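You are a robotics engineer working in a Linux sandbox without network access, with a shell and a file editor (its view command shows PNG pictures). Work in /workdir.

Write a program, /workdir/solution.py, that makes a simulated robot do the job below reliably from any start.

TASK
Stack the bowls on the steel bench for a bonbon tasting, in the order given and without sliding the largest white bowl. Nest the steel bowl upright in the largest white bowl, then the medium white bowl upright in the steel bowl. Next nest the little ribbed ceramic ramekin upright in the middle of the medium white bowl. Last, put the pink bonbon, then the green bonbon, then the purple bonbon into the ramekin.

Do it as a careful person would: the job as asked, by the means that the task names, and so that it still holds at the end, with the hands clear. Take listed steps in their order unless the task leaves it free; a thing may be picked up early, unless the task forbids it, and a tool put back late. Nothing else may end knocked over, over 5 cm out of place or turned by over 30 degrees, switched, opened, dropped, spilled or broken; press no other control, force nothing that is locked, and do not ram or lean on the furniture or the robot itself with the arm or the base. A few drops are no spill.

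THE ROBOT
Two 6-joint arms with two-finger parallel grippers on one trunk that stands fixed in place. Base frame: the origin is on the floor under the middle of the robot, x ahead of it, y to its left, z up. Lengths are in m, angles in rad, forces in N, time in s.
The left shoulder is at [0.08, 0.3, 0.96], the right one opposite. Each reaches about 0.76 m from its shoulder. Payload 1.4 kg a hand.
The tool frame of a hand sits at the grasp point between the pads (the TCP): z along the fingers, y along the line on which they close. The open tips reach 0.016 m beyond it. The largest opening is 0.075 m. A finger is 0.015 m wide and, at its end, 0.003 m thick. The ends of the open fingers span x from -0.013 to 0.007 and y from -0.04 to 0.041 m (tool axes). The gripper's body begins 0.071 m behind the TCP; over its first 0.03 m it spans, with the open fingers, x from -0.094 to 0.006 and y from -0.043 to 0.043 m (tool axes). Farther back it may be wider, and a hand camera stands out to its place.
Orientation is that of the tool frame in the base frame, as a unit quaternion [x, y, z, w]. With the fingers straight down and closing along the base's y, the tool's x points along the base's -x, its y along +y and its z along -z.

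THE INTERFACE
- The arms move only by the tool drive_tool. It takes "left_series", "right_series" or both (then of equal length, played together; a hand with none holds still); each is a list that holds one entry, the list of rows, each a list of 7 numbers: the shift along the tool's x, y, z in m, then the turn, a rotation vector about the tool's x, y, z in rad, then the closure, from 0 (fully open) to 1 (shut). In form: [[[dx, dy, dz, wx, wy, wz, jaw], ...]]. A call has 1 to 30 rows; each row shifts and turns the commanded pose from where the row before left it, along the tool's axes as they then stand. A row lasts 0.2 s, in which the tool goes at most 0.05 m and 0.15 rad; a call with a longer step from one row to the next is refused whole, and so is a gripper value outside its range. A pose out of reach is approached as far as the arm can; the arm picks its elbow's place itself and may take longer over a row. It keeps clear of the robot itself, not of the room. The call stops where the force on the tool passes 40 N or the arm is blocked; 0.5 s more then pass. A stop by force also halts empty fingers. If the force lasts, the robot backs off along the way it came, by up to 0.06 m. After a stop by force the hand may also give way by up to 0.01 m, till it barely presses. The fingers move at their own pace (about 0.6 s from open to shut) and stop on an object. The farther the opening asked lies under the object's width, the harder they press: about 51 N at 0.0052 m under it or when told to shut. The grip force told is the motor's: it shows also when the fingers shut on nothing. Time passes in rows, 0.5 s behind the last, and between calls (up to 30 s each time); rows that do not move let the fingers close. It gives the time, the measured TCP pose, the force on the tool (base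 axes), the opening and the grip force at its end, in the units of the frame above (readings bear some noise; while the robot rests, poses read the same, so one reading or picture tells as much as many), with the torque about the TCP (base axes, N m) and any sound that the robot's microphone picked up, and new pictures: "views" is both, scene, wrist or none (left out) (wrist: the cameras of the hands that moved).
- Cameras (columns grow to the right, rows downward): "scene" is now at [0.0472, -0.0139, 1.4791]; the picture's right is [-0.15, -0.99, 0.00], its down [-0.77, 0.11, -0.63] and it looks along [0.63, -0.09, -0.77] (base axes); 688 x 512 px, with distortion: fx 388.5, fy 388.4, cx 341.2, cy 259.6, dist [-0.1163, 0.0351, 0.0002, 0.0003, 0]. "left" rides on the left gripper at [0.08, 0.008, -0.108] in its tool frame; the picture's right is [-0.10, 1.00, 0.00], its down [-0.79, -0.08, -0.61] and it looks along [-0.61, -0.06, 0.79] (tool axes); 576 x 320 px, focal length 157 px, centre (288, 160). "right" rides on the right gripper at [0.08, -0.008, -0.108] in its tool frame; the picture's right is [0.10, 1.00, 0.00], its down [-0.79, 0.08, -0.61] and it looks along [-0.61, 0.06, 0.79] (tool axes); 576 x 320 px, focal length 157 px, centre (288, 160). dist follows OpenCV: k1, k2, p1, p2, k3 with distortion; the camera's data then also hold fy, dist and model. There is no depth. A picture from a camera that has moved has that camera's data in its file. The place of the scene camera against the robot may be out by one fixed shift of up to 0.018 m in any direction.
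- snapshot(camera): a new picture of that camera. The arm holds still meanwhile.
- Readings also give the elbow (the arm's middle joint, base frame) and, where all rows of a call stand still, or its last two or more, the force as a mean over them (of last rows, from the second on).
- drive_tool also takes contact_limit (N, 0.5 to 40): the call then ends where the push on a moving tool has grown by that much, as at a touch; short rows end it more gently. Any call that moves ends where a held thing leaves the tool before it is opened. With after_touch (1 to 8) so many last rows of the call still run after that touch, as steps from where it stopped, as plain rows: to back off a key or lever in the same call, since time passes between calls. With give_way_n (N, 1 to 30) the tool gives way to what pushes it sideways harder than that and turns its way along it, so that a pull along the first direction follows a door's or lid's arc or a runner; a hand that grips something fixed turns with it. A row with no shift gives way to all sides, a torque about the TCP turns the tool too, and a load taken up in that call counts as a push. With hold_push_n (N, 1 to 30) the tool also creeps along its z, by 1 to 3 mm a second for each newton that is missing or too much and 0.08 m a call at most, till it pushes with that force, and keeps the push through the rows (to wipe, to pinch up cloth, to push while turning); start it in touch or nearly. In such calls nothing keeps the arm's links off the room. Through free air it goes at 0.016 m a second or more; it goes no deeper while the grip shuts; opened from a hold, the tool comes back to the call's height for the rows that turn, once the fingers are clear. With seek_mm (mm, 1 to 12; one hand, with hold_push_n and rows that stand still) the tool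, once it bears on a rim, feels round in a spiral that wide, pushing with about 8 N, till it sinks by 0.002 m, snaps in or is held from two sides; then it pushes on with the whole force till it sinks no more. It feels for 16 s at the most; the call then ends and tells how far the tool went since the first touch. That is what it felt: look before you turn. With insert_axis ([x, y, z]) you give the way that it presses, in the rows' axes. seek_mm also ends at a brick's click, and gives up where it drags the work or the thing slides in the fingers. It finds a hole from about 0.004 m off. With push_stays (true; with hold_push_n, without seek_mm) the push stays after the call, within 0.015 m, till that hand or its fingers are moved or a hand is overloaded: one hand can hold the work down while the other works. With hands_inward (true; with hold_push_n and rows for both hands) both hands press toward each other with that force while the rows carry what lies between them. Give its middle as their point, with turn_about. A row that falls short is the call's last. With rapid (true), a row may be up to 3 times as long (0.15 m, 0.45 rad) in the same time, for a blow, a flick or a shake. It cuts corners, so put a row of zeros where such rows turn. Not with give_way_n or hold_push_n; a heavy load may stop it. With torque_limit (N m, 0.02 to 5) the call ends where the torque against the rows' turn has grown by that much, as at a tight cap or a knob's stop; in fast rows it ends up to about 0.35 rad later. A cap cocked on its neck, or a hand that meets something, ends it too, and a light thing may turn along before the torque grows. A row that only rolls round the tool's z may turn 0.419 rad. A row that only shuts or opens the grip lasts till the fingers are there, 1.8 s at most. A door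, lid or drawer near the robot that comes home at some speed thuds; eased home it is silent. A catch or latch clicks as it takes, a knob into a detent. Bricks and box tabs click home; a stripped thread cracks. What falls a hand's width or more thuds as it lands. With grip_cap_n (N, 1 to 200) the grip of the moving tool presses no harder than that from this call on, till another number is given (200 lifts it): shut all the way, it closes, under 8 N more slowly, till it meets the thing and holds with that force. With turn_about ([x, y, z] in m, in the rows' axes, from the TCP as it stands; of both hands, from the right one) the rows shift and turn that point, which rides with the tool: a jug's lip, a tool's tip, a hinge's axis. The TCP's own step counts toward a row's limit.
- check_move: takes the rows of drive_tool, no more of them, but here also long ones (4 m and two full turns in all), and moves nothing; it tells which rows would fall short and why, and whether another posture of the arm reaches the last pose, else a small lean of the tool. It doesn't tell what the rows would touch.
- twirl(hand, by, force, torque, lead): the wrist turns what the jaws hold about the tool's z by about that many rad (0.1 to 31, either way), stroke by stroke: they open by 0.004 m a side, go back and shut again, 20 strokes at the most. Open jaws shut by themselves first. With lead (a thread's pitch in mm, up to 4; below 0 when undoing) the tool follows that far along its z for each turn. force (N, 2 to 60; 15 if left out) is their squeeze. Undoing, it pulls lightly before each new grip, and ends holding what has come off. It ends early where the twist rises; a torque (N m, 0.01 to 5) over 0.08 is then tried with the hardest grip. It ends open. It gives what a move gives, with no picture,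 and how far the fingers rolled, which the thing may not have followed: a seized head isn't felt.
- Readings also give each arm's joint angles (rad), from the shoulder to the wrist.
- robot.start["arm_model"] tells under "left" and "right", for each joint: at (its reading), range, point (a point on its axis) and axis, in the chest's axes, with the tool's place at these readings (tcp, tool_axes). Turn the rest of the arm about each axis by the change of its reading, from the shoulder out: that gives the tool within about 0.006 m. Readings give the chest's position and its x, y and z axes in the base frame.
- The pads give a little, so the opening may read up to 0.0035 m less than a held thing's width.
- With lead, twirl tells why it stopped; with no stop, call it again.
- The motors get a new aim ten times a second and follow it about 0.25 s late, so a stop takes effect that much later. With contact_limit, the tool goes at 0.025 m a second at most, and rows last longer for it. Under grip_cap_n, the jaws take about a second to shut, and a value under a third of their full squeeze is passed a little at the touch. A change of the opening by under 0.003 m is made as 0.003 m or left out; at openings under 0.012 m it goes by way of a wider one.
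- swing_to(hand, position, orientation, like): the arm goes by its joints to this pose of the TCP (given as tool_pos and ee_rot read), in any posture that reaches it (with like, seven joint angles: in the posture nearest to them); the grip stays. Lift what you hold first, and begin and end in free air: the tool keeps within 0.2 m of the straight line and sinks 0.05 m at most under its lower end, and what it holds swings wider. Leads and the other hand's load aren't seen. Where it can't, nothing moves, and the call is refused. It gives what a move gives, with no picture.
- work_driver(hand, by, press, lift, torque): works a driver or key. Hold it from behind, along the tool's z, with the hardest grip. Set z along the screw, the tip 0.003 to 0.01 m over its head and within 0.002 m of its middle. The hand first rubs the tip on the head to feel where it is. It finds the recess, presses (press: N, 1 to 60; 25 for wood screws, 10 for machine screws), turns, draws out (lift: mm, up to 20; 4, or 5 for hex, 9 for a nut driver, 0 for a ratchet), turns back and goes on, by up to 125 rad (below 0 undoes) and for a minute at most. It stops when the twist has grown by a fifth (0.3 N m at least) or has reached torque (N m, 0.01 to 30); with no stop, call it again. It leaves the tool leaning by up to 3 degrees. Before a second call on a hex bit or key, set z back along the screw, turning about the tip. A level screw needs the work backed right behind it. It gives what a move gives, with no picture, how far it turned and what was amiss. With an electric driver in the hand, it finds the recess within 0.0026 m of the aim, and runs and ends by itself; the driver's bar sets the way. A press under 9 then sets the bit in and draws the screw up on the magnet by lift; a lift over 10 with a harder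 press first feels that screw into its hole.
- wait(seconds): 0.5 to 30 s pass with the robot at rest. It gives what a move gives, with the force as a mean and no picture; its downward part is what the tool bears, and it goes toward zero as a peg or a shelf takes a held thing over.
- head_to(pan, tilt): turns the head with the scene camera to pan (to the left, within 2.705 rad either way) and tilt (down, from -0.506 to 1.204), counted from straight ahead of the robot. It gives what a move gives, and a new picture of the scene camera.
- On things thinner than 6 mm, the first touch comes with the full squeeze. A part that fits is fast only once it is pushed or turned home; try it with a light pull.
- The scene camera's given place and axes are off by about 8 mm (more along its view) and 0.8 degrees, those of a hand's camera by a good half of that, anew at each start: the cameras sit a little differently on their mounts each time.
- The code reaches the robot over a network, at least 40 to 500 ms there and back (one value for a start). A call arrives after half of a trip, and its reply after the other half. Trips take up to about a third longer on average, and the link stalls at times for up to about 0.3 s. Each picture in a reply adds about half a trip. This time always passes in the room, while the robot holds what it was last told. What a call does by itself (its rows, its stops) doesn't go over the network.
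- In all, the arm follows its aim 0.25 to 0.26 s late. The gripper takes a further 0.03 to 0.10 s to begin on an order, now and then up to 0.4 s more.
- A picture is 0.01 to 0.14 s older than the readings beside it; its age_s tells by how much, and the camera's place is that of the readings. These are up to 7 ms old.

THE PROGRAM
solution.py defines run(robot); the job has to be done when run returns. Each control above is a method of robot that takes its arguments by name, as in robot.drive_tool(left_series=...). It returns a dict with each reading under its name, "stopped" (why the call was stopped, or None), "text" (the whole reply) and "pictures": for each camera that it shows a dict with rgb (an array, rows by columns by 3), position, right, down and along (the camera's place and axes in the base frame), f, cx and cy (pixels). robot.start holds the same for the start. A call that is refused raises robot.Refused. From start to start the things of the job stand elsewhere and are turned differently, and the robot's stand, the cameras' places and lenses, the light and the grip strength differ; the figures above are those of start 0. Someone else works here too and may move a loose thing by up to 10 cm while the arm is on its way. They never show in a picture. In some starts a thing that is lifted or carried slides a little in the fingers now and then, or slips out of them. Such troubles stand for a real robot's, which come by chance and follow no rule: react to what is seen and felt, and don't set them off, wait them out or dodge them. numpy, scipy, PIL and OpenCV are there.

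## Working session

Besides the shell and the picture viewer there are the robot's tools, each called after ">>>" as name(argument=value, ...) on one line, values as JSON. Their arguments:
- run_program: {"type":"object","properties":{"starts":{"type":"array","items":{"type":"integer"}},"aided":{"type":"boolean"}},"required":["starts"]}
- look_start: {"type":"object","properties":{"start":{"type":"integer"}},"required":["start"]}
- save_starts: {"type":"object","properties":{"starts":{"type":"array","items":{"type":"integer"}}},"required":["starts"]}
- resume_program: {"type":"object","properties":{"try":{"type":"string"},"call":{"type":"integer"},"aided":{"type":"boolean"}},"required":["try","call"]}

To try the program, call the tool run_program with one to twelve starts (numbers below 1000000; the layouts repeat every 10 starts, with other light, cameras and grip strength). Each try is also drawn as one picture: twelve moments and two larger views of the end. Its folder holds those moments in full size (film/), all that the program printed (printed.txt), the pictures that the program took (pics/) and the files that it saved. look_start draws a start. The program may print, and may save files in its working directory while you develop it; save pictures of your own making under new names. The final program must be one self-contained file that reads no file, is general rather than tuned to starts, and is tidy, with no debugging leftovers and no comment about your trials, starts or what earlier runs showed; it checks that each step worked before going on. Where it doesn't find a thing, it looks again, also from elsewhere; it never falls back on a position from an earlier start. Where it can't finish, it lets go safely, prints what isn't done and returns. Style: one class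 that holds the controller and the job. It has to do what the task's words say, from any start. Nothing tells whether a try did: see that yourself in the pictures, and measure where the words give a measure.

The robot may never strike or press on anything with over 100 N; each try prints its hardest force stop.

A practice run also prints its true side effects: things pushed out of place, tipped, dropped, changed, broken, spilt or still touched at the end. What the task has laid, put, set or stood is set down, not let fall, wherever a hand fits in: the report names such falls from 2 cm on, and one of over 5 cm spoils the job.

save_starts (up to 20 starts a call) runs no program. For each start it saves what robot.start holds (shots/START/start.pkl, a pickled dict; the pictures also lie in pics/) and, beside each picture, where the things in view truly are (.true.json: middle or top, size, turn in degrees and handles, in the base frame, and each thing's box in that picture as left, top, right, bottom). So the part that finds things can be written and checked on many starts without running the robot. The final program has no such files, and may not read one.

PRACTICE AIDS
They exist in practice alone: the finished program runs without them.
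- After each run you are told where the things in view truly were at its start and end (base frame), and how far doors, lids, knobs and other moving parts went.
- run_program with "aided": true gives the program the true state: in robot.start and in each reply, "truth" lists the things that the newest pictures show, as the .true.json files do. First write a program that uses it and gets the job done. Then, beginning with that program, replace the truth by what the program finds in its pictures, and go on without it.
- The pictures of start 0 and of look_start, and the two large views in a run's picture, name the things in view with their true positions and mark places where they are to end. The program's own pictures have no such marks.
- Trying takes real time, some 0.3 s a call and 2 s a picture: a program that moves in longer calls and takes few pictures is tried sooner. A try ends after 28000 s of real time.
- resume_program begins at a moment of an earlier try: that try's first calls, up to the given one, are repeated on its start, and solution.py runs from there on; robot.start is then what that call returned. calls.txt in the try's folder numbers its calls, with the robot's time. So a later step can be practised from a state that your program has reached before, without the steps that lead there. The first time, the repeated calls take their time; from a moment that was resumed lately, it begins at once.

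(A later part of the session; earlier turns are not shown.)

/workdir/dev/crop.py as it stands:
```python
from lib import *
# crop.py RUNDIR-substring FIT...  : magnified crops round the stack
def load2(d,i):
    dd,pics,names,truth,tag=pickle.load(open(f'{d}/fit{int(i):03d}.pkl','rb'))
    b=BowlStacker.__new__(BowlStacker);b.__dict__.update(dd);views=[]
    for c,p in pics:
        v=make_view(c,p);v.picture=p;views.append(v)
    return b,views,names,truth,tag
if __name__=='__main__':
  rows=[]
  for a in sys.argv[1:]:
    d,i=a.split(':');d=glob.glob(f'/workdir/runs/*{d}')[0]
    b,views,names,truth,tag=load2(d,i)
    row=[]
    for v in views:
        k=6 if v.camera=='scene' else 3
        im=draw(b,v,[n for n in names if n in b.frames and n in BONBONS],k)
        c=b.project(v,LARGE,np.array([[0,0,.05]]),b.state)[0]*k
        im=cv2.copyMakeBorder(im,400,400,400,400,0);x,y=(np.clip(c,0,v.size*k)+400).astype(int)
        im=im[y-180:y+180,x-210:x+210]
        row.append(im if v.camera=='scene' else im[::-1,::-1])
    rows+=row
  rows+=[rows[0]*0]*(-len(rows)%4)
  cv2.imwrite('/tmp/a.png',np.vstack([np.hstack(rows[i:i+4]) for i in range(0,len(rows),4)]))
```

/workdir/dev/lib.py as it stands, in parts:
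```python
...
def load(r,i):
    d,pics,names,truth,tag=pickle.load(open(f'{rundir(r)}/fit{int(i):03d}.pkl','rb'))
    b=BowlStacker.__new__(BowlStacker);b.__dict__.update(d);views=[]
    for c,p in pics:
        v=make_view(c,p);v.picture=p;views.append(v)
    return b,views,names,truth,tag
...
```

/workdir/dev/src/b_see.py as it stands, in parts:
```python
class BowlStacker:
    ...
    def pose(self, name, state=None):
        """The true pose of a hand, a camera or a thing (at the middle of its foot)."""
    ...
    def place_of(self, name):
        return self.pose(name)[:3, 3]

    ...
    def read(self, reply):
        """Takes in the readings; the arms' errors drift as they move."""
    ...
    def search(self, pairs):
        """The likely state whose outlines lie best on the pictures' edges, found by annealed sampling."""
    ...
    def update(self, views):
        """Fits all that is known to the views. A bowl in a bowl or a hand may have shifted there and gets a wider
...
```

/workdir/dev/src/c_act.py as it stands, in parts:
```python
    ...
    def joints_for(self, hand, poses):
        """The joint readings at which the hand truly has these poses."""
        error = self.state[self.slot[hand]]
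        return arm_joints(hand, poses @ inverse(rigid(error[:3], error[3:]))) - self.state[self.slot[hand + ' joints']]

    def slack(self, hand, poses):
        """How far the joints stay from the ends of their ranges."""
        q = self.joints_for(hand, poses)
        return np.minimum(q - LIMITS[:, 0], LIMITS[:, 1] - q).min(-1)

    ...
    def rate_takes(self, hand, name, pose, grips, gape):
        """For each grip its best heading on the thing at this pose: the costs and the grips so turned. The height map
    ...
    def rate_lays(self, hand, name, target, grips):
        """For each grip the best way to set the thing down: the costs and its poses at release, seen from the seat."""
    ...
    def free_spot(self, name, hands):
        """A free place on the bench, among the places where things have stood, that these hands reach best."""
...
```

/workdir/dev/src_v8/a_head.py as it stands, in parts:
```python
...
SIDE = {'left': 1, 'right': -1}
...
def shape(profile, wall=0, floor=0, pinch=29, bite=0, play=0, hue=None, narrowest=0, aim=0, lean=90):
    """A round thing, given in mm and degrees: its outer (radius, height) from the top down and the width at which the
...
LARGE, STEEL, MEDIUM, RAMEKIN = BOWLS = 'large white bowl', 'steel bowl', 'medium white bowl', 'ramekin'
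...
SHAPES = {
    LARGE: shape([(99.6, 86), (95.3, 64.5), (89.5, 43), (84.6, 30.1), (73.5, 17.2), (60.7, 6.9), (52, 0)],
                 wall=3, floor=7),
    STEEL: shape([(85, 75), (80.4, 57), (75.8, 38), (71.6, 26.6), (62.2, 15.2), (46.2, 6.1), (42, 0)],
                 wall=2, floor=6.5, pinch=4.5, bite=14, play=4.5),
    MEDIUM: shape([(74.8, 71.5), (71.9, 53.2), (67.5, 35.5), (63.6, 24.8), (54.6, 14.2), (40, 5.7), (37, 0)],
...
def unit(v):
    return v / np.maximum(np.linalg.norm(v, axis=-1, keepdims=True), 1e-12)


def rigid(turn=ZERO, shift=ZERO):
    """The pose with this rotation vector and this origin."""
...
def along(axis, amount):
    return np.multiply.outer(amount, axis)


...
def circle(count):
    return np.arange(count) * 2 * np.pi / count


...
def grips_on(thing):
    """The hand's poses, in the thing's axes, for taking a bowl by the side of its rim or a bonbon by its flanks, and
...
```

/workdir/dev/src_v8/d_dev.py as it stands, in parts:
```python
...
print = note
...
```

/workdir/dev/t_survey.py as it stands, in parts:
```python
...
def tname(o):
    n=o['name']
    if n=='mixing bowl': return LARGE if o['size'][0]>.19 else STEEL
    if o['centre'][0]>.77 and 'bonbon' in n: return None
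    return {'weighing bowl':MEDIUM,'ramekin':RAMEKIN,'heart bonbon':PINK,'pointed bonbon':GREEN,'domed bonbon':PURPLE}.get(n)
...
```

```bash
cd /workdir/dev; python summ.py 041 | cut -c1-700
```

```text
S50: | f3 ste.r50 o3.4 h3t0 LAR-2-1@f10 | f12 med.l64 o2.3 h1t0 | f21 ram.l48 o6.1 h4t0 | f29 pin.r48 o27.7/1.5 h2t0 | f37 gre.l44 o27.7/1.8 h9t7 | f45 pur.l32 o27.7/2.0 h24t14 {The purple is not seen where it was expected.} PEERin_bowls {real 1641 cpu 68 robot 529}
S51: | f3 ste.r57 o2.4 h3t0 LAR-4+0@f10 | f12 med.l64 o4.8 h5t0 | f20 ram.l60 o5.8 h15t6 | f29 pin.r44 o27.2/2.7 h23t21 | f39 gre.l44 o27.9/1.8 >bench h0t0 | f47 gre.r48 o28.9/1.4 {The right does not hold the green.} h30t14 PEERin_bowls | f54 pur.l40 o27.5/2.2 h33t21 {real 1821 cpu 57 robot 603}
S52: | f3 ste.r57 o4.1 h3t0 LAR-3+0@f10 | f12 med.l64 o4.6 !!76 SLIP h7t0 LAR-2-6@f17 | f18 med.l60 o4.6 !!101 SLIP h7t0 LAR-1-5@f23 | f24 med.l60 o3.1 h4t0 | f32 ram.l60 o6.7 h13t0 | f40 pin.r48 o27.1/2.3 h5t0 | f48 gre.r48 o28.8/2.6 h17t7 | f56 pur.r36 o27.6/1.8 h25t7 {real 1759 cpu 65 robot 541}
S53: | f3 ste.r50 o2.5 h1t0 LAR-2-2@f11 | f13 med.l60 o5.0 h1t0 | f21 ram.l52 o6.1 h4t0 | f29 pin.r48 o28.1/2.5 h3t0 | f37 gre.l48 o28.4/1.7 h12t7 | f45 pur.l28 o25.6/1.9 {The left does not hold the purple.} h18t21 PEERin_bowls {real 1509 cpu 60 robot 488}
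S54: | f6 ste.r53 o3.6 h5t0 LAR-2-1@f13 | f15 med.l64 o3.2 h12t6 | f24 ram.l60 o6.3 >bench h0t0 | f32 ram.r56 o6.1 !!171 SLIP h6t0 | f39 ram.r52 o6.1 h4t0 | f47 pin.r48 o27.9/2.4 h2t0 | f56 gre.r44 {The green is not seen where it was expected.} | f60 gre.r44 o27.7/1.7 h17t14 | f68 pur.r48 o28.7/2.3 h20t10 {real 1901 cpu 73 robot 566}
S55: | f3 ste.r53 o2.4 h4t0 | f12 med.l64 o3.9 h1t0 | f20 ram.l60 o6.9 h13t3 | f28 pin.r48 o30.9/1.2 h7t0 | f36 gre.l44 o28.5/1.5 >bench h0t0 | f45 gre.r44 o27.6/2.1 h19t14 | f53 pur.l32 o27.6/1.5 >bench h0t0 | f61 pur.r36 o27.9/1.3 h29t7 {The purple is not seen where it was expected.} PEERin_bowls {real 2189 cpu 77 robot 721}
S56: | f3 ste.r53 o4.3 h3t0 LAR-2-1@f10 | f12 med.l64 o5.2 h2t0 | f20 ram.l52 o5.7 h5t0 | f28 pin.r48 o28.6/2.4 h9t7 | f36 gre.l48 o25.6/3.3 h15t7 | f46 pur.l28 o27.4/2.1 h26t21 {The purple is not seen where it was expected.} PEERin_bowls {real 1546 cpu 61 robot 490}
S57: | f3 ste.r57 o2.7 h2t0 LAR-3+0@f10 | f12 med.l64 o3.2 h2t0 {No grip reaches the ramekin.} {No grip reaches the ramekin.} {No grip reaches the ramekin.} {No grip reaches the ramekin.} {No grip reaches the ramekin.} {No grip reaches the ramekin.} {No grip reaches the ramekin.} {No grip reaches the ramekin.} {No grip reaches the ramekin.} {No grip reaches the ramekin.} {No grip reaches the ramekin.} {No grip reaches the ramekin.} {Not done: the ramekin is not in the medium white bowl.} {Not done: the pink is not in the ramekin.} {Not done: the green is not in the ramekin.} {Not done: the purple is not in the ramekin.} {real 693 cpu 36 robot 179}
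S58: | f3 ste.r57 o5.0 h4t0 | f13 med.l64 o4.3 h4t0 | f21 ram.l60 o5.8 >bench h0t0 | f29 ram.r56 o6.1 h8t0 | f37 pin.r48 o28.8/1.8 h11t7 | f45 gre.l44 o28.1/1.7 >bench h0t0 | f53 gre.r48 o27.7/1.6 h16t7 | f61 pur.l32 o27.4/2.8 h32t28 {real 1946 cpu 68 robot 630}
S59: | f3 ste.r53 o4.2 h2t0 LAR-3+0@f10 | f12 med.r64 o3.8 h3t0 | f20 ram.l60 o6.6 h12t6 | f28 pin.r48 o30.1/1.8 h6t0 | f36 gre.l44 o28.3/1.4 >bench h0t0 | f44 gre.r44 o27.6/1.4 h18t14 | f53 pur.l36 o28.0/1.5 >bench h0t0 | f61 pur.r32 o28.3/2.4 h20t7 {The purple is not seen where it was expected.} PEERin_bowls {real 2021 cpu 79 robot 680}
```

```bash
cd /workdir/runs/041_start57; tail -40 dev.txt | cut -c1-220
```

```text
[111   179s] GO ON
[112   179s]   fit28 lar 94 ste 75 med 84 pin 100 gre 100 pur 100 | med err [-4.8 -0.3  0.9] tilt 0/0 rel [6.0 4.0 6.0] lar [687.0 -10.0]
[112   179s]   fit29 lar 94 ste 74 med 84 ram 93 pin 100 gre 100 pur 100 | med err [-4.9 -0.2  0.9] tilt 1/0 rel [6.0 4.0 6.0] lar [687.0 -10.0]
No grip reaches the ramekin.
[112   179s] GO ON
[113   179s]   fit30 lar 93 ste 80 med 84 pin 100 gre 100 pur 100 | med err [-4.9 -0.2  1.0] tilt 1/0 rel [6.0 4.0 6.0] lar [687.0 -10.0]
[113   179s]   fit31 lar 93 ste 80 med 84 ram 93 pin 100 gre 100 pur 100 | med err [-5.0 -0.2  1.0] tilt 1/0 rel [6.0 4.0 6.0] lar [687.0 -10.0]
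No grip reaches the ramekin.
[113   179s] GO ON
[114   179s]   fit32 lar 94 ste 74 med 86 pin 100 gre 100 pur 100 | med err [-4.9 -0.1  1.0] tilt 1/0 rel [6.0 4.0 6.0] lar [687.0 -10.0]
[114   179s]   fit33 lar 94 ste 73 med 86 ram 93 pin 100 gre 100 pur 100 | med err [-4.9 -0.1  1.0] tilt 1/0 rel [6.0 4.0 6.0] lar [687.0 -10.0]
No grip reaches the ramekin.
[114   179s] GO ON
[115   179s]   fit34 lar 94 ste 77 med 84 pin 100 gre 100 pur 100 | med err [-5.0 -0.1  1.1] tilt 1/0 rel [6.0 4.0 6.0] lar [687.0 -10.0]
[115   179s]   fit35 lar 94 ste 77 med 84 ram 93 pin 100 gre 100 pur 100 | med err [-5.0 -0.1  1.1] tilt 1/0 rel [6.0 4.0 6.0] lar [687.0 -10.0]
No grip reaches the ramekin.
[115   179s] GO ON
[116   179s]   fit36 lar 92 ste 83 med 86 pin 100 gre 100 pur 100 | med err [-5.0 -0.1  1.1] tilt 1/0 rel [6.0 4.0 6.0] lar [687.0 -10.0]
[116   179s]   fit37 lar 92 ste 83 med 86 ram 93 pin 100 gre 100 pur 100 | med err [-5.0 -0.1  1.1] tilt 1/0 rel [6.0 4.0 6.0] lar [687.0 -10.0]
No grip reaches the ramekin.
[116   179s] GO ON
[117   179s]   fit38 lar 99 ste 81 med 88 pin 100 gre 100 pur 100 | med err [-5.0 -0.0  1.2] tilt 1/0 rel [6.0 4.0 6.0] lar [687.0 -10.0]
[117   179s]   fit39 lar 99 ste 81 med 90 ram 93 pin 100 gre 100 pur 100 | med err [-5.0  0.0  1.2] tilt 1/0 rel [6.0 4.0 6.0] lar [687.0 -10.0]
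No grip reaches the ramekin.
[117   179s] GO ON
[118   179s]   fit40 lar 94 ste 71 med 86 pin 100 gre 100 pur 100 | med err [-5.0  0.0  1.2] tilt 1/0 rel [6.0 4.0 6.0] lar [687.0 -10.0]
[118   179s]   fit41 lar 94 ste 71 med 86 ram 96 pin 100 gre 100 pur 100 | med err [-5.0  0.0  1.2] tilt 1/0 rel [6.0 4.0 6.0] lar [687.0 -10.0]
No grip reaches the ramekin.
[118   179s] GO ON
[119   179s]   fit42 lar 94 ste 77 med 86 pin 100 gre 100 pur 100 | med err [-5.0 -0.0  1.2] tilt 1/0 rel [6.0 4.0 6.0] lar [687.0 -10.0]
[119   179s]   fit43 lar 94 ste 77 med 86 ram 89 pin 100 gre 100 pur 100 | med err [-5.0 -0.0  1.3] tilt 1/0 rel [6.0 4.0 6.0] lar [687.0 -10.0]
No grip reaches the ramekin.
[119   179s] GO ON
[120   179s]   fit44 lar 95 ste 81 med 90 pin 100 gre 100 pur 100 | med err [-5.1 -0.0  1.3] tilt 1/0 rel [6.0 4.0 6.0] lar [687.0 -10.0]
[120   179s]   fit45 lar 95 ste 81 med 90 ram 93 pin 100 gre 100 pur 100 | med err [-5.1 -0.0  1.3] tilt 1/0 rel [6.0 4.0 6.0] lar [687.0 -10.0]
Not done: the ramekin is not in the medium white bowl.
Not done: the pink bonbon is not in the ramekin.
Not done: the green bonbon is not in the ramekin.
Not done: the purple bonbon is not in the ramekin.
real 693 cpu 36 robot 179
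```

```bash
cd /workdir/runs/041_start52; sed -n '/TAKE left medium/,/TAKE left ramekin/p' dev.txt | cut -c1-235
```

```text
[ 56    87s] TAKE left medium white bowl pitch 64 gape 0.032
[ 57    91s]     jaws l 32.0 -> 32.4 F 0.1 moved [ 0.2 -0.5  2.2]
[ 58    95s]     move l to [ 608.1  105.6 1034.8] miss [1.3 0.4 1.6] 0.2deg lean 0 calls 1 bias [ 1 -2  3 -5  0 -1]
[ 60    95s]   fit12 lar 96/74 ste 62/86 med 94/78 ram 100/- pin 100/100 gre 100/- pur 100/- | med err [-4.3  2.6  0.3] tilt 0/0 rel [ 48.0 197.0  -8.0] lar [637.0 -60.0]
[ 62    99s]     move l to [619.0 102.2 997.0] miss [-0.2 -0.8  2.1] 0.2deg lean 0 calls 2 bias [ 0 -1  7 -9  1  0]
[ 64    99s]   fit13 lar 95/95 ste 69/- med 87/89 pin 100/100 gre 100/- pur 100/- | med err [-3.9  2.7  0.3] tilt 0/0 rel [ 48.0 197.0  -8.0] lar [637.0 -60.0]
[ 68   105s]     move l to [628.6  99.0 968.6] miss [-0.8  0.9  0.0] 0.2deg lean 0 calls 4 bias [ 1  1  0 -6  2  4]
[ 70   105s]   fit14 lar 95/79 ste 77/- med -/82 pin 100/100 gre 100/- pur 100/- | med err [-3.6  2.5  0.3] tilt 0/0 rel [ 48.0 197.0  -8.0] lar [637.0 -60.0]
[ 70   105s]     CLOSED IN along -1.2 side 0.8 up 0.6
[ 71   108s]     jaws l 0.0 -> 4.6 F 51.0 moved [2.5 0.0 3.1]
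[ 73   110s]     move l to [630.8 100.2 997.3] miss [ 1.7 -0.1 -0.6] 0.1deg lean 0 calls 2 bias [  2 -19  -9 -36   5  -6]
[ 75   110s]   fit15 lar 96/84 ste 69/- med 94/92 pin 100/100 gre 100/- pur 100/- | med err [-3.6  2.5  0.5] tilt 3/3 rel [ 53.0 193.0  13.0] lar [637.0 -60.0]
[ 75   110s] LAY left medium white bowl steel bowl
[ 75   110s]   release cost 1.4 at [0.0 0.0 7.1] tilt 0
   !! 76 drive_tool stopped in row 5 (left hand): the held thing left the tool; the commanded pose is now the measured one {}
The left arm stopped: stopped in row 5 (left hand): the held thing left the tool; the commanded pose is now the measured one
[ 77   115s] GO ON
[ 78   116s]     ease, moved [ 2.1 -0.7  3.2] bias [  0.8  -9.3  -4.4 -18.0   2.3  -2.8]
[ 79   117s]     jaws l 5.0 -> 6.0 F 0.0 moved [-0.1 -0.1  0.2]
[ 79   117s]     let go, moved [ 2.1 -0.8  3.4]
[ 80   119s]     move l to [ 617.5   70.4 1114.2] miss [-0.9 -0.1 -3.6] 0.4deg lean 0 calls 1 bias [ 0  1 -5  1  0  0]
[ 82   128s]     move l to [ 250.0  550.0 1100.0] miss [ 0.3 -0.9  2.3] 0.2deg lean 0 calls 2 bias [-1  1 -1 -3  1  0]
[ 83   128s]   fit16 lar 87 ste 66 ram 97 pin 100 gre 100 pur 100
[ 83   128s]   fit17 lar 92 ste 70 med 90 ram 97 pin 100 gre 100 pur 100 | med err [-4.6  0.5  0.6] tilt 0/0 rel [ 29.0 174.0  -8.0] lar [635.0 -66.0]
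[ 83   128s] TAKE left medium white bowl pitch 60 gape 0.032
[ 84   131s]     jaws l 32.0 -> 31.9 F 0.0 moved [-1.0  0.5  0.5]
[ 86   139s]     move l to [ 577.1   97.8 1036.0] miss [0.3 2.4 0.3] 0.3deg lean 0 calls 2 bias [ 1  2 -2 -3  1 -1]
[ 88   139s]   fit18 lar 97/80 ste 75/69 med 85/84 ram 92/- pin 100/100 gre 100/- pur 100/- | med err [-4.5  0.9  0.6] tilt 0/0 rel [ 29.0 174.0  -8.0] lar [635.0 -66.0]
[ 89   142s]     move l to [587.6  90.9 998.1] miss [ 0.3 -0.7  0.9] 0.2deg lean 0 calls 1 bias [ 1  0  4 -9  1 -1]
[ 91   142s]   fit19 lar 97/90 ste 75/- med 74/85 pin 100/100 gre 100/- pur 100/100 | med err [-4.2  1.7  0.6] tilt 0/0 rel [ 29.0 174.0  -8.0] lar [635.0 -66.0]
[ 93   146s]     move l to [595.7  86.2 969.6] miss [-0.2  0.4  1.3] 0.2deg lean 0 calls 2 bias [  2   1   6 -10   1   1]
[ 95   146s]   fit20 lar 93/85 ste 71/- med 63/78 pin 100/100 gre 100/- pur 100/100 | med err [-4.2  1.8  0.7] tilt 0/0 rel [ 29.0 174.0  -8.0] lar [635.0 -66.0]
[ 95   146s]     CLOSED IN along -0.4 side 0.4 up 1.8
[ 96   149s]     jaws l 0.0 -> 4.6 F 50.7 moved [ 0.3 -0.2  0.4]
[ 98   152s]     move l to [596.0  86.4 996.8] miss [ 1.0  0.2 -1.2] 0.3deg lean 0 calls 2 bias [  1 -15 -13 -30  -5  -8]
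[100   152s]   fit21 lar 94/91 ste 71/- med 68/79 ram 100/- pin 100/100 gre 100/- pur 100/100 | med err [-3.4  1.0 -0.4] tilt 3/3 rel [ 29.0 171.0  12.0] lar [635.0 -66.0]
[100   152s] LAY left medium white bowl steel bowl
[100   152s]   release cost 1.6 at [0.0 0.0 7.4] tilt 0
   !! 101 drive_tool stopped in row 5 (left hand): the held thing left the tool; the commanded pose is now the measured one {}
The left arm stopped: stopped in row 5 (left hand): the held thing left the tool; the commanded pose is now the measured one
[102   156s] GO ON
[103   157s]     ease, moved [ 1.9 -0.3  1.9] bias [  0.7  -7.6  -6.4 -14.9  -2.7  -3.8]
[104   158s]     jaws l 5.0 -> 6.0 F 0.0 moved [0.2 0.2 0.3]
[104   158s]     let go, moved [ 2.1 -0.1  2.2]
[105   160s]     move l to [ 588.2   68.2 1130.1] miss [ 0.4  0.3 -3.9] 0.3deg lean 0 calls 1 bias [  0   3 -13   9  -3  -1]
[107   169s]     move l to [ 250.0  550.0 1100.0] miss [-1.4 -0.8  2.7] 0.3deg lean 0 calls 2 bias [ 2  4 -7  3  1  1]
[108   169s]   fit22 lar 88 ste 75 ram 94 pin 100 gre 100 pur 100
[108   169s]   fit23 lar 97 ste 70 med 89 ram 94 pin 100 gre 100 pur 100 | med err [-4.7 -0.8  0.6] tilt 0/0 rel [  3.0 173.0  -8.0] lar [634.0 -71.0]
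[108   169s] TAKE left medium white bowl pitch 60 gape 0.032
[109   172s]     jaws l 32.0 -> 31.9 F 0.1 moved [-0.7 -0.0  0.7]
[111   180s]     move l to [ 546.3   97.6 1036.0] miss [-0.5 -1.2 -1.2] 0.7deg lean 0 calls 2 bias [ 1  1 -3 -2  1 -2]
[113   180s]   fit24 lar 96/86 ste 75/67 med 82/82 ram 96/- pin 100/100 gre 100/- pur 100/- | med err [-4.7 -0.2  0.7] tilt 0/0 rel [  3.0 173.0  -8.0] lar [634.0 -71.0]
[114   184s]     move l to [556.4  89.9 998.0] miss [ 0.2 -0.4  0.7] 0.4deg lean 0 calls 1 bias [ 2 -1  2 -6  4  0]
[116   184s]   fit25 lar 96/96 ste 77/- med 79/90 pin 100/100 gre 100/- pur 100/100 | med err [-4.6  0.5  0.8] tilt 0/0 rel [  3.0 173.0  -8.0] lar [634.0 -71.0]
[118   188s]     move l to [564.0  84.5 969.7] miss [-0.0  0.5  1.3] 0.4deg lean 0 calls 2 bias [ 2  1  2 -4  3  4]
[120   188s]   fit26 lar 94/89 ste 77/- med 83/86 pin 100/100 gre 100/- pur 100/100 | med err [-4.5  0.6  0.8] tilt 0/0 rel [  3.0 173.0  -8.0] lar [634.0 -71.0]
[120   188s]     CLOSED IN along -1.7 side 1.2 up 1.1
[121   190s]     jaws l 0.0 -> 3.1 F 51.6 moved [ 0.9 -0.5  0.8]
[123   194s]     move l to [565.1  86.0 996.6] miss [-0.1  0.0 -0.2] 0.2deg lean 0 calls 2 bias [  2 -14 -10 -32  -2  -6]
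[125   194s]   fit27 lar 95/93 ste 80/- med 91/83 pin 100/100 gre 100/- pur 100/100 | med err [-4.4  1.3 -0.0] tilt 3/3 rel [  0.0 173.0  13.0] lar [634.0 -71.0]
[125   194s] LAY left medium white bowl steel bowl
[125   194s]   release cost 1.5 at [0.0 0.0 5.2] tilt 0
[126   198s]     move l to [ 564.3  -68.3 1025.6] miss [ 0.4  0.8 -0.4] 0.5deg lean 0 calls 1 bias [  2 -13 -10 -31  -5 -10]
[128   198s]   fit28 lar 93/75 ste 81/82 med 89/81 pin 100/- gre 100/- pur 100/- | med err [-0.2  0.2  0.6] tilt 2/1 rel [ 2.0  3.0 45.0] lar [634.0 -71.0]
[128   198s]   release cost 1.5 at [0.0 0.0 5.8] tilt 0
[130   202s]     move l to [ 564.3  -68.4 1025.4] miss [ 3.3 -0.3  6.6] 1.1deg lean 0 calls 2 bias [  3 -22   1 -32 -10 -12]
[133   206s]     move l to [ 564.3  -68.4 1030.6] miss [-0.5  0.2 -5.1] 0.7deg lean 0 calls 3 bias [  3 -23 -10 -28  -6 -13]
[135   206s]   fit29 lar 94/74 ste 88/79 med 92/83 pin 100/- gre 100/- pur 100/- | med err [ 0.6 -0.6  0.1] tilt 1/1 rel [ 2.0 -2.0 45.0] lar [634.0 -71.0]
[135   206s]   release cost 1.4 at [0.0 0.0 3.9] tilt 0
[137   209s]     move l to [ 564.5  -67.5 1028.8] miss [-0.5 -1.2  0.5] 0.4deg lean 0 calls 2 bias [  2 -22  -4 -37  -6  -9]
[139   212s]     move l to [ 564.5  -67.5 1002.8] miss [-0.3 -0.8 -0.2] 0.2deg lean 0 calls 2 bias [  2 -22  -4 -35  -5 -10]
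[141   212s]   fit30 lar 93/100 ste 78/- med 87/79 pin 100/- gre 100/- pur 100/- | med err [ 1.4 -1.3  0.6] tilt 0/1 rel [ 4.0 -3.0 25.0] lar [634.0 -71.0]
[143   216s]     move l to [563.0 -67.3 989.7] miss [ 0.2 -0.7 -0.2] 0.3deg lean 0 calls 2 bias [  1 -23  -1 -38  -3  -9]
[144   218s]     ease, moved [ 0.7  0.5 -2.6] bias [  0.3 -11.3  -0.6 -18.9  -1.5  -4.6]
[145   219s]     jaws l 10.0 -> 10.1 F 0.3 moved [ 1.2 -0.4  1.2]
[145   219s]     let go, moved [ 1.9  0.1 -1.3]
[146   221s]     move l to [ 548.6  -53.2 1043.9] miss [ 1.0  0.7 -4.5] 0.6deg lean 0 calls 1 bias [ 0 -2 -2  1 -3 -1]
[148   221s]   fit31 lar 97/80 ste 76/88 med 90/85 pin 100/- gre 100/- pur 100/- | med err [0.7 1.0 0.3] tilt 0/0 rel [ 3.0 -1.0  6.0] lar [634.0 -71.0]
[148   221s] TAKE left ramekin pitch 60 gape 0.032
```

```bash
cd /workdir/dev; cat t_survey.py | head -40; cat look.py; cat zz.py
```

```text
from lib import *
def tname(o):
    n=o['name']
    if n=='mixing bowl': return LARGE if o['size'][0]>.19 else STEEL
    if o['centre'][0]>.77 and 'bonbon' in n: return None
    return {'weighing bowl':MEDIUM,'ramekin':RAMEKIN,'heart bonbon':PINK,'pointed bonbon':GREEN,'domed bonbon':PURPLE}.get(n)
if __name__=='__main__':
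  for i in range(int(sys.argv[1]),int(sys.argv[2])):
    s=pickle.load(open(f'../shots/{i}/start.pkl','rb'));T={tname(o):o for o in json.load(open(glob.glob(f'../shots/{i}/pics/*scene*.true.json')[0]))['things']}
    b=BowlStacker(SimpleNamespace(start=s));t=time.time();v=make_view('scene',s['pictures']['scene'])
    b.find_missing([v],b.find_on_bench);b.find_strays(v);V=b.update([v])
    off=b.place_of(LARGE)[:2]-T[LARGE]['centre'][:2] if LARGE in b.frames else 0
    out=f'{i:2d} {time.time()-t:.1f}s g{v.grain:.2f} st{len(b.strays)}'
    for n in SHAPES:
        out+=f' | {n[:3]} '+(('%3.0f %3.0f'%tuple((b.place_of(n)[:2]-T[n]['centre'][:2]-off*(n!=LARGE))*1e3) if n in T else '  ?   ?')+' %.2f'%V[n].support if n in b.frames else ' -- missing ' if n in T else ' -- (hidden)')
    print(out)
from crop import *
# look.py RUN:FIT[n] ... scene crop + hand view, as the program had them (n: no marks)
rows=[]
for a in sys.argv[1:]:
    d,i=a.split(':');d=glob.glob(f'/workdir/runs/*{d}')[0]
    b,views,names,truth,tag=load2(d,i.rstrip('npb'))
    if 'p' not in i and 'n' not in i: b.update(views)
    im=pair(b,views,[] if 'n' in i else [n for n in names if n in b.frames],'b' in i)
    im=(255*(im/255)**.7).astype(np.uint8);cv2.putText(im,a,(3,24),0,.8,(0,255,255),2);rows.append(cv2.resize(im,None,fx=.7,fy=.7,interpolation=cv2.INTER_AREA))
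cv2.imwrite('/tmp/a.png',np.vstack(rows))
from crop import *
# zz.py RUN:FIT ... : unmarked crops round the stack
rows=[]
for a in sys.argv[1:]:
    d,i=a.split(':');d=glob.glob(f'/workdir/runs/*{d}')[0]
    b,views,names,truth,tag=load2(d,i.rstrip('m'))
    if 'm' in i: b.update(views)
    for v in views:
        k=4 if v.camera=='scene' else 2
        im=draw(b,v,b.known() if 'm' in i else [],k)
        c=b.project(v,LARGE,np.array([[0,0,.05]]),b.state)[0]*k
        im=cv2.copyMakeBorder(im,400,400,400,400,0);x,y=(np.clip(c,0,v.size*k)+400).astype(int)
        im=im[y-200:y+200,x-220:x+220]
        rows.append(im if v.camera=='scene' else im[::-1,::-1])
rows+=[rows[0]*0]*(-len(rows)%4)
cv2.imwrite('/tmp/a.png',np.vstack([np.hstack(rows[i:i+4]) for i in range(0,len(rows),4)]))
```

```bash
cd /workdir/dev; cat lib.py; grep -n "def load2" -A12 crop.py; cat > t57.py <<'EOF'
from crop import *
b,views,names,truth,tag=load2(glob.glob('/workdir/runs/041_start57')[0],'29');b.update(views)
print('ram',b.place_of(RAMEKIN),'true',truth[RAMEKIN]['centre'],'lar',b.place_of(LARGE),truth[LARGE]['centre'])
for h in SIDE: print(h,b.state[b.slot[h]]*1e3,b.state[b.slot[h+' joints']]*1e3)
grips,lean=grips_on(SHAPES[RAMEKIN])
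print('pitch',np.degrees(np.arccos(-grips[:,2,2])).round())
for h in SIDE:
    print(h,'take',b.rate_takes(h,RAMEKIN,b.pose(RAMEKIN),grips,.032)[0].round(1))
    print(h,'lay',b.rate_lays(h,RAMEKIN,MEDIUM,grips)[0].round(1))
P=b.pose(RAMEKIN)@rigid(along(Z,circle(72)))@grips[:,None]
print('slack',b.slack('left',P).max(1).round(3))
i=np.unravel_index(b.slack('left',P).argmax(),P.shape[:2]);print(b.joints_for('left',P[i]),P[i][:3,3])
print(b.free_spot(RAMEKIN,SIDE))
EOF
python t57.py
```

```text
import os;os.environ['OMP_NUM_THREADS']='1';os.environ['OPENBLAS_NUM_THREADS']='1'
import pickle,json,glob,time,sys
exec(open('/workdir/dev/src/a_head.py').read()+open('/workdir/dev/src/b_see.py').read()+open('/workdir/dev/src/c_act.py').read())
np.set_printoptions(precision=2,suppress=True,linewidth=200)
def rundir(r): return glob.glob(f'/workdir/runs/{int(r):03d}_*')[0]
def load(r,i):
    d,pics,names,truth,tag=pickle.load(open(f'{rundir(r)}/fit{int(i):03d}.pkl','rb'))
    b=BowlStacker.__new__(BowlStacker);b.__dict__.update(d);views=[]
    for c,p in pics:
        v=make_view(c,p);v.picture=p;views.append(v)
    return b,views,names,truth,tag
def draw(b,v,names,k=2,balls=False,state=None):
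    state=b.state if state is None else state
    im=cv2.resize(v.picture['rgb'][...,::-1].copy(),None,fx=k,fy=k,interpolation=cv2.INTER_CUBIC)
    P=lambda p:tuple(np.rint(np.clip((p+.5)*k-.5,-1e4,1e4)).astype(int).tolist())
    if balls:
        B=b.robot_balls(state);L=apply(inverse(b.pose(v.camera,state)),B[:,:3])
        for l,r in zip(L,B[:,3]):
            if l[2]>.05 and r>.012: cv2.circle(im,P(to_pixels(v,l)),int(r/l[2]*v.focal[0]*k),(255,200,0),1)
    for c in b.contours([(v,n) for n in names],state):
        for p,h in zip(c.pixels,edge_distance(v,c.pixels,c.normals)<1.2): cv2.circle(im,P(p),1,(0,255,0) if h else (0,0,255),-1)
    for n in set(names)&set(BONBONS):
        if apply(inverse(b.pose(v.camera,state))@b.pose(n,state),ZERO[None])[0,2]>.03:
            H=cv2.convexHull(b.project(v,n,skin(SHAPES[n]),state).astype(np.float32))[:,0];cv2.polylines(im,[np.array([P(p) for p in H])],True,(0,255,255),1)
    return im
def pair(b,views,names,balls=False,state=None):
    ims=[draw(b,v,names,2,balls and v.camera=='scene',state) for v in views]
    c=to_pixels(views[0],apply(inverse(b.pose('scene')),np.array([[.62,0,.93]])))[0]*2
    y=int(np.clip(c[1]-320,0,ims[0].shape[0]-640));x=int(np.clip(c[0]-450,0,ims[0].shape[1]-900))
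    out=[ims[0][y:y+640,x:x+900]]+[i[::-1,::-1][:,126:1026] for i in ims[1:]]
    return np.hstack(out+[out[0]*0]*(2-len(out)))
3:def load2(d,i):
4-    dd,pics,names,truth,tag=pickle.load(open(f'{d}/fit{int(i):03d}.pkl','rb'))
5-    b=BowlStacker.__new__(BowlStacker);b.__dict__.update(dd);views=[]
6-    for c,p in pics:
7-        v=make_view(c,p);v.picture=p;views.append(v)
8-    return b,views,names,truth,tag
9-if __name__=='__main__':
10-  rows=[]
11-  for a in sys.argv[1:]:
12-    d,i=a.split(':');d=glob.glob(f'/workdir/runs/*{d}')[0]
13-    b,views,names,truth,tag=load2(d,i)
14-    row=[]
15-    for v in views:
ram [0.75 0.42 0.9 ] true [0.74, 0.437, 0.923] lar [ 0.69 -0.03  0.9 ] [0.687, -0.01, 0.943]
left [-1.71 -2.96 -7.04  3.45 -1.17 -5.57] [ 34.16  -0.58  -2.84 -18.93  15.6   46.49]
right [-1.79  2.29  4.79  2.16 -1.23 -1.33] [-28.25  -9.16  25.16  23.85 -14.37  33.81]
pitch [28. 28. 32. 32. 36. 36. 40. 40. 44. 44. 48. 48. 52. 52. 56. 56. 60. 60. 64. 64.]
left take [inf inf inf inf inf inf inf inf inf inf inf inf inf inf inf inf inf inf inf inf]
left lay [ inf  inf  inf  inf  inf  inf 13.1  inf 11.8 11.8 10.5 11.   9.3  9.9  8.4  8.9  7.1  7.6  6.   7.1]
right take [inf inf inf inf inf inf inf inf inf inf inf inf inf inf inf inf inf inf inf inf]
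right lay [ inf  inf  inf 14.4 11.4 11.8 10.7 11.2  8.1  8.7  7.2  7.1  6.1  5.8  4.8  4.5  3.6  3.4  3.9  3.6]
slack [-1.36 -1.35 -1.22 -1.21 -1.08 -1.07 -0.94 -0.94 -0.81 -0.8  -0.68 -0.67 -0.56 -0.55 -0.44 -0.43 -0.12 -0.1   0.14  0.15]
[-0.22  1.05  0.76  0.26  1.84  0.14] [0.73 0.46 0.94]
[0.65 0.17 0.9 ]
```

```bash
cd /workdir/dev; cat > lar.py <<'EOF'
from crop import *
from t_survey import tname
import re
# lar.py RUN..: which calls move the large bowl
for d in sorted(sum([glob.glob(f'/workdir/runs/{int(r):03d}_start*') for r in sys.argv[1:]],[])):
    lines=open(d+'/dev.txt').read().split('\n'); L=pickle.load(open(d+'/log.pkl','rb')); last=None; out=d[14:17]+':'+d[-2:]
    num={}
    for l in lines:
        m=re.match(r'\[ *(\d+) +\d+s\] +(.*)',l)
        if m: num.setdefault(int(m[1]),m[2])
    for c,(n,kw,r) in enumerate(L,1):
        o=next((o for o in r.get('truth',[]) if tname(o)==LARGE),None)
        if o is None: continue
        p=np.array(o['centre'][:2])*1e3
        if last is not None and np.abs(p-last).max()>0.5:
            k=min([k for k in num if k>=c],default=None); out+=f' | {c} {(p-last).round().astype(int)} {num.get(k,"")[:8]}'
            if num.get(k,'').startswith('move'): out+='z'+re.search(r'(\S+?) *\] miss',num[k])[1]
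        last=p
    print(out)
EOF
python lar.py 041 040 | cut -c1-330
```

```text
040:40 | 43 [-2  0] jaws r 9
040:41 | 44 [-2  0] jaws r 9
040:42 | 45 [-2  0] jaws r 1
040:43
040:44 | 51 [-1  0] jaws r 9
040:45 | 44 [-1  0] jaws r 9
040:46 | 48 [-1 -1] jaws r 9
040:47 | 53 [-2  0] jaws r 9
040:48 | 44 [-2  0] jaws r 9
040:49 | 47 [-2  0] jaws r 9
041:50 | 44 [-2 -1] jaws r 9
041:51 | 46 [-4  0] jaws r 9 | 76 [ 0 -1] move l tz1020.3
041:52 | 45 [-3  0] jaws r 9 | 76 [-2 -6] GO ON | 101 [-1 -5] GO ON
041:53 | 37 [ 0 -2] move r tz1016.7 | 55 [-2  0] jaws r 9
041:54 | 53 [-2 -1] jaws r 9 | 102 [0 1] jaws l 1
041:55 | 47 [-1  0] jaws r 9
041:56 | 47 [-2 -1] jaws r 9
041:57 | 46 [-3  0] jaws r 9
041:58 | 52 [-2  0] jaws r 9
041:59 | 49 [-3  0] jaws r 9
```

```bash
cd /workdir/dev; cat > lar2.py <<'EOF'
from crop import *
from t_survey import tname
import re
# lar2.py RUN..: steel in the large bowl, round the release
for d in sorted(sum([glob.glob(f'/workdir/runs/{int(r):03d}_start*') for r in sys.argv[2:]],[])):
    N,PAR={'ste':(STEEL,LARGE),'med':(MEDIUM,STEEL)}[sys.argv[1]]
    lines=open(d+'/dev.txt').read().split('\n'); L=pickle.load(open(d+'/log.pkl','rb'))
    i0=max(i for i,l in enumerate(lines) if re.search('LAY \w+ '+N,l)); hand=lines[i0].split('LAY ')[1].split()[0]
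    j=next((j for j in range(i0,len(lines)) if 'let go, moved' in lines[j]),None)
    if j is None: continue
    c=int(lines[j][1:].split()[0])
    T=lambda c,n:next((np.array(o['centre'])*1e3 for o in L[c-1][2].get('truth',[]) if tname(o)==n),np.full(3,np.nan))
    r=L[c-3][2];P=rigid(Rotation.from_quat(r[hand+'_ee_rot']).as_rotvec(),r[hand+'_tool_pos'])
    y=unit(P[:3,1]*[1,1,0]);y=y*np.sign(y@(T(c-2,N)/1e3-P[:3,3]))
    f=lambda v:'%5.1f'%(v@y)
    rel=[l for l in lines[i0:j] if 'release cost' in l][-1].split('at')[1]
    off=np.array(re.findall(r'-?\d+\.\d',rel)[:3],float)
    print(d[14:17],d[-2:],'inward',y[:2].round(2),'plan',f(off),'h%4.1f'%off[2],'| rel',*[f(T(k,N)-T(k,PAR)) for k in (c-3,c-2,c-1,c,c+1)],'| z',*['%3.0f'%(T(k,N)-T(k,PAR))[2] for k in (c-2,c-1,c)],'| par',*[f(T(k,PAR)-T(c-5,PAR)) for k in (c-2,c-1,c,c+1)],'| o %.1f'%(L[c-2][2][hand+'_opening']*1e3),'%.1f'%(L[c-1][2][hand+'_opening']*1e3))
EOF
python lar2.py ste 040 041; python lar2.py med 041
python - <<'EOF'
import pickle,glob,numpy as np
s=pickle.load(open('/workdir/shots/7/start.pkl','rb'))
print([j['range'] for j in s['arm_model']['left']['joints']] if 'joints' in s['arm_model']['left'] else s['arm_model']['left'])
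m=[]
for f in glob.glob('/workdir/runs/0[234]*/log.pkl'):
    try: L=pickle.load(open(f,'rb'))
    except Exception: continue
    v=[r[h+'_joint angles'][3] for n,k,r in L if isinstance(r,dict) for h in('left','right') if h+'_joint angles' in r]
    if v: m.append(min(v))
print(np.sort(m)[:25])
EOF
```

```text
040 40 inward [ 0.94 -0.33] plan   4.2 h 1.6 | rel   3.7   1.8   3.1   5.0   5.0 | z   4   4   2 | par   0.0   0.0  -1.9  -1.9 | o 3.2 8.4
040 41 inward [ 0.91 -0.42] plan   4.2 h 5.4 | rel   1.3   1.3   0.8   3.5   3.9 | z  10   7   2 | par   0.0   0.0  -1.8  -1.8 | o 2.7 9.2
040 42 inward [ 0.99 -0.17] plan   4.4 h 4.6 | rel   5.7   4.1   2.3   4.4   4.4 | z   9   5   2 | par   0.0   0.0  -2.0  -2.0 | o 5.1 9.7
040 43 inward [1.   0.03] plan   4.5 h 0.0 | rel   5.1   4.1   4.1   6.1   6.1 | z   3   3   2 | par   0.0   0.0   0.0   0.0 | o 2.5 9.0
040 44 inward [ 0.95 -0.31] plan   4.0 h 1.9 | rel   6.3   5.4   3.5   5.7   5.7 | z   4   2   2 | par   0.0   0.0  -1.0  -1.0 | o 3.8 9.9
040 45 inward [ 0.93 -0.36] plan   4.1 h 3.8 | rel   6.5   6.1   2.8   4.6   4.6 | z   8   4   2 | par   0.0   0.0  -0.9  -0.9 | o 3.6 9.5
040 46 inward [ 1.   -0.09] plan   4.5 h 2.1 | rel   4.0   4.0   2.1   5.0   5.0 | z   6   3   2 | par   0.0   0.0  -0.9  -0.9 | o 3.9 10.1
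040 47 inward [ 0.96 -0.29] plan   4.0 h 3.9 | rel   4.4   4.0   1.4   4.6   4.6 | z   9   3   2 | par   0.0   0.0  -1.9  -1.9 | o 3.6 9.0
040 48 inward [ 0.98 -0.19] plan   4.4 h 3.5 | rel   3.9   3.9   1.4   5.5   5.5 | z   6   3   2 | par   0.0   0.0  -2.0  -2.0 | o 4.8 9.5
040 49 inward [ 0.95 -0.3 ] plan   4.3 h 0.0 | rel   4.8   3.8   2.9   4.8   4.8 | z   5   2   2 | par   0.0   0.0  -1.9  -1.9 | o 3.0 10.0
041 50 inward [1.   0.04] plan   0.0 h 2.9 | rel   1.0   0.0  -1.0   2.0   2.0 | z   7   5   2 | par   0.0   0.0  -2.0  -2.0 | o 3.4 9.1
041 51 inward [ 0.91 -0.42] plan   0.0 h 2.8 | rel  -1.4  -0.5  -2.8  -0.1  -0.1 | z   8   3   2 | par   0.0   0.0  -3.6  -3.6 | o 2.0 9.9
041 52 inward [ 0.93 -0.37] plan   4.2 h 2.9 | rel   5.0   4.1   3.9   5.8   6.1 | z   5   2   2 | par   0.0   0.0  -2.8  -2.8 | o 3.1 10.1
041 53 inward [1.   0.01] plan   4.5 h 1.1 | rel   6.0   6.0   3.0   5.0   5.0 | z   4   2   2 | par   0.0   0.0  -2.0  -2.0 | o 2.5 9.0
041 54 inward [ 0.92 -0.39] plan   4.2 h 4.9 | rel  -0.7   2.5   0.6   3.9   3.9 | z  11   6   2 | par   0.0   0.0  -1.4  -1.4 | o 3.6 9.2
041 55 inward [ 0.99 -0.16] plan   2.6 h 4.1 | rel   1.2   2.0   1.2   2.3   2.3 | z   7   5   2 | par   0.0   0.0  -1.0  -1.0 | o 2.4 9.0
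041 56 inward [ 0.99 -0.12] plan   4.5 h 2.7 | rel   6.0   5.1   4.1   8.1   8.1 | z   3   2   2 | par   0.0   0.0  -1.9  -1.9 | o 4.3 8.7
041 57 inward [ 0.96 -0.27] plan   4.3 h 2.3 | rel   4.5   3.9   2.9   6.0   6.0 | z   4   2   2 | par   0.0   0.0  -2.9  -2.9 | o 2.7 9.5
041 58 inward [ 0.97 -0.22] plan   4.4 h 4.0 | rel   2.9   2.9   1.2   8.2   8.2 | z   8   5   2 | par   0.0   0.0  -1.9  -1.9 | o 4.7 9.7
041 59 inward [ 0.98 -0.22] plan   4.4 h 2.3 | rel   2.9   2.9   1.0   4.1   4.1 | z   4   2   2 | par   0.0   0.0  -2.9  -2.9 | o 4.2 10.1
041 50 inward [0.99 0.1 ] plan   0.0 h 0.6 | rel  -1.4  -2.3  -3.3  -1.2  -1.2 | z   7   5   4 | par   0.0   0.0  -2.1  -2.1 | o 1.9 9.9
041 51 inward [0.9  0.43] plan   3.3 h 5.4 | rel   2.1   4.0   1.7   4.0   3.1 | z   9   6   5 | par   0.0   0.0  -1.8  -1.8 | o 4.8 9.2
041 52 inward [0.99 0.13] plan   0.0 h 3.9 | rel  -3.1  -2.1  -2.1   1.7   1.7 | z   9   8   4 | par   0.0   0.0  -5.0  -5.0 | o 2.9 10.1
041 53 inward [0.99 0.12] plan   3.5 h 1.0 | rel   0.6   0.7   1.9   3.8   3.8 | z   8   7   4 | par   0.0  -1.0  -3.0  -3.0 | o 5.0 9.7
041 54 inward [-0.26 -0.97] plan   3.1 h12.1 | rel   2.1   0.6   0.3   1.9   1.9 | z  20  18   4 | par   1.2   0.5   0.5   0.5 | o 3.1 10.0
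041 55 inward [0.99 0.12] plan   3.5 h 0.9 | rel   1.9   2.0   0.1   2.2   2.2 | z   5   5   4 | par   0.0   0.0  -3.0  -3.0 | o 2.7 9.6
041 56 inward [0.99 0.12] plan   3.5 h 2.4 | rel   1.2   4.2   0.5   4.3   4.3 | z  12   9   4 | par   0.0   0.0  -2.0  -2.0 | o 5.0 10.1
041 57 inward [0.9  0.43] plan   3.3 h 2.1 | rel   2.2   2.2   2.1   3.9   3.9 | z   8   6   5 | par   0.0  -0.4  -1.8  -1.8 | o 2.9 10.1
041 58 inward [0.94 0.35] plan   3.3 h 4.0 | rel   1.2   0.2   0.2   2.8   2.8 | z   8   6   4 | par   0.0   0.0  -2.8  -2.8 | o 4.3 10.4
041 59 inward [ 0.94 -0.34] plan   3.3 h 3.2 | rel   0.9   1.3   1.0   3.2   3.2 | z   9   7   4 | par   0.0   0.0  -2.2  -2.2 | o 3.8 9.5
{'at': [0.00559, 0.46583, 0.0, 1.62647, 1.05435, 1.57708, -0.00559], 'range': [[-2.58309, 3.01942], [-1.53589, 2.05949], [0.0, 0.0], [0.03491, 3.05433], [-1.53589, 1.53589], [0.03491, 3.10669], [-2.05949, 2.05949]], 'point': [[0.06, 0.3, -0.0409], [0.08, 0.2999, 0.0], [0.08, 0.2999, 0.0], [0.1986, 0.2992, 0.2359], [0.4409, 0.2978, 0.1658], [0.48, 0.2977, 0.0916], [0.4403, 0.2981, 0.0565]], 'axis': [[0.0, 0.0, -1.0], [0.0056, 1.0, 0.0], [0.0, 0.0, 0.0], [0.0056, 1.0, 0.0], [0.0056, 1.0, 0.0], [1.0, -0.0056, -0.005], [0.005, -0.0063, 1.0]], 'slides': [False, False, False, False, False, False, False], 'tcp': [0.3957, 0.2994, -0.0742], 'tool_axes': [[-0.9999, 0.0112, 0.005], [0.0113, 0.9999, 0.0062], [-0.005, 0.0063, -1.0]]}
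[0.527 0.531 0.532 0.538 0.538 0.541 0.553 0.553 0.555 0.56  0.56  0.56
 0.56  0.562 0.564 0.564 0.564 0.567 0.567 0.567 0.569 0.569 0.571 0.572
 0.574]/workdir/dev/lar2.py:8: SyntaxWarning: invalid escape sequence '\w'
  i0=max(i for i,l in enumerate(lines) if re.search('LAY \w+ '+N,l)); hand=lines[i0].split('LAY ')[1].split()[0]
/workdir/dev/lar2.py:8: SyntaxWarning: invalid escape sequence '\w'
  i0=max(i for i,l in enumerate(lines) if re.search('LAY \w+ '+N,l)); hand=lines[i0].split('LAY ')[1].split()[0]
```

```bash
cd /workdir/dev; grep -n "LIMITS = " src_v*/a_head.py | cut -c1-170; grep -l check_move src/x_*.py; python - <<'EOF'
import pickle,glob,numpy as np
n=0
for f in sorted(glob.glob('/workdir/runs/0*/log.pkl')):
    try: L=pickle.load(open(f,'rb'))
    except Exception: continue
    for i,e in enumerate(L):
        if len(e)!=3 or not isinstance(e[2],dict): continue
        r=e[2]
        k=[k for k in r if 'reach' in k]
        if k and n<14:
            n+=1;h='left' if 'left_series' in e[1] else 'right'
            print(f[14:26],i,e[0],k[0][:60],str(r[k[0]])[:150],r.get(h+'_joint angles'))
EOF
```

```text
src_v1/a_head.py:24:LIMITS = np.array([[-2.4, 2.4], [-1.45, 1.98], [ELBOW_OFFSET + 0.3, 2.95], [-1.46, 1.46], [0.12, 3.02], [-1.98, 1.98]])
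src_v2/a_head.py:30:LIMITS = np.array([[-2.4, 2.4], [-1.45, 1.98], [0.61, 2.95], [-1.46, 1.46], [0.12, 3.02], [-1.98, 1.98]])
src_v3/a_head.py:32:LIMITS = np.array([[-2.4, 2.4], [-1.45, 1.98], [0.61, 2.95], [-1.46, 1.46], [0.12, 3.02], [-1.98, 1.98]])
src_v4/a_head.py:33:LIMITS = np.array([[-2.4, 2.4], [-1.45, 1.98], [0.61, 2.95], [-1.46, 1.46], [0.12, 3.02], [-1.98, 1.98]])
src_v5/a_head.py:34:LIMITS = np.array([[-2.4, 2.4], [-1.45, 1.98], [0.61, 2.95], [-1.46, 1.46], [0.12, 3.02], [-1.98, 1.98]])
src_v6/a_head.py:34:LIMITS = np.array([[-2.4, 2.4], [-1.45, 1.98], [0.61, 2.95], [-1.46, 1.46], [0.12, 3.02], [-1.98, 1.98]])
src_v7/a_head.py:37:LIMITS = np.array([[-2.4, 2.4], [-1.45, 1.98], [0.61, 2.95], [-1.46, 1.46], [0.12, 3.02], [-1.98, 1.98]])
src_v7b/a_head.py:37:LIMITS = np.array([[-2.4, 2.4], [-1.45, 1.98], [0.61, 2.95], [-1.46, 1.46], [0.12, 3.02], [-1.98, 1.98]])
src_v8/a_head.py:37:LIMITS = np.array([[-2.4, 2.4], [-1.45, 1.98], [0.61, 2.95], [-1.46, 1.46], [0.12, 3.02], [-1.98, 1.98]])
013_start4/l 169 drive_tool right hand out of reach, approached as far as the arm can row 1 (row 1: the arm can't take that pose from this posture; short by 0.0 m and 0.052 rad) [0.148, 0.63, 0.0, 1.314, 0.328, 0.925, -0.463]
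023_start8/l 44 drive_tool right hand out of reach, approached as far as the arm can row 1 (row 1: the arm can't take that pose from this posture; short by 0.0 m and 0.052 rad) [0.262, 0.63, 0.0, 1.232, 0.534, 0.855, -0.827]
```

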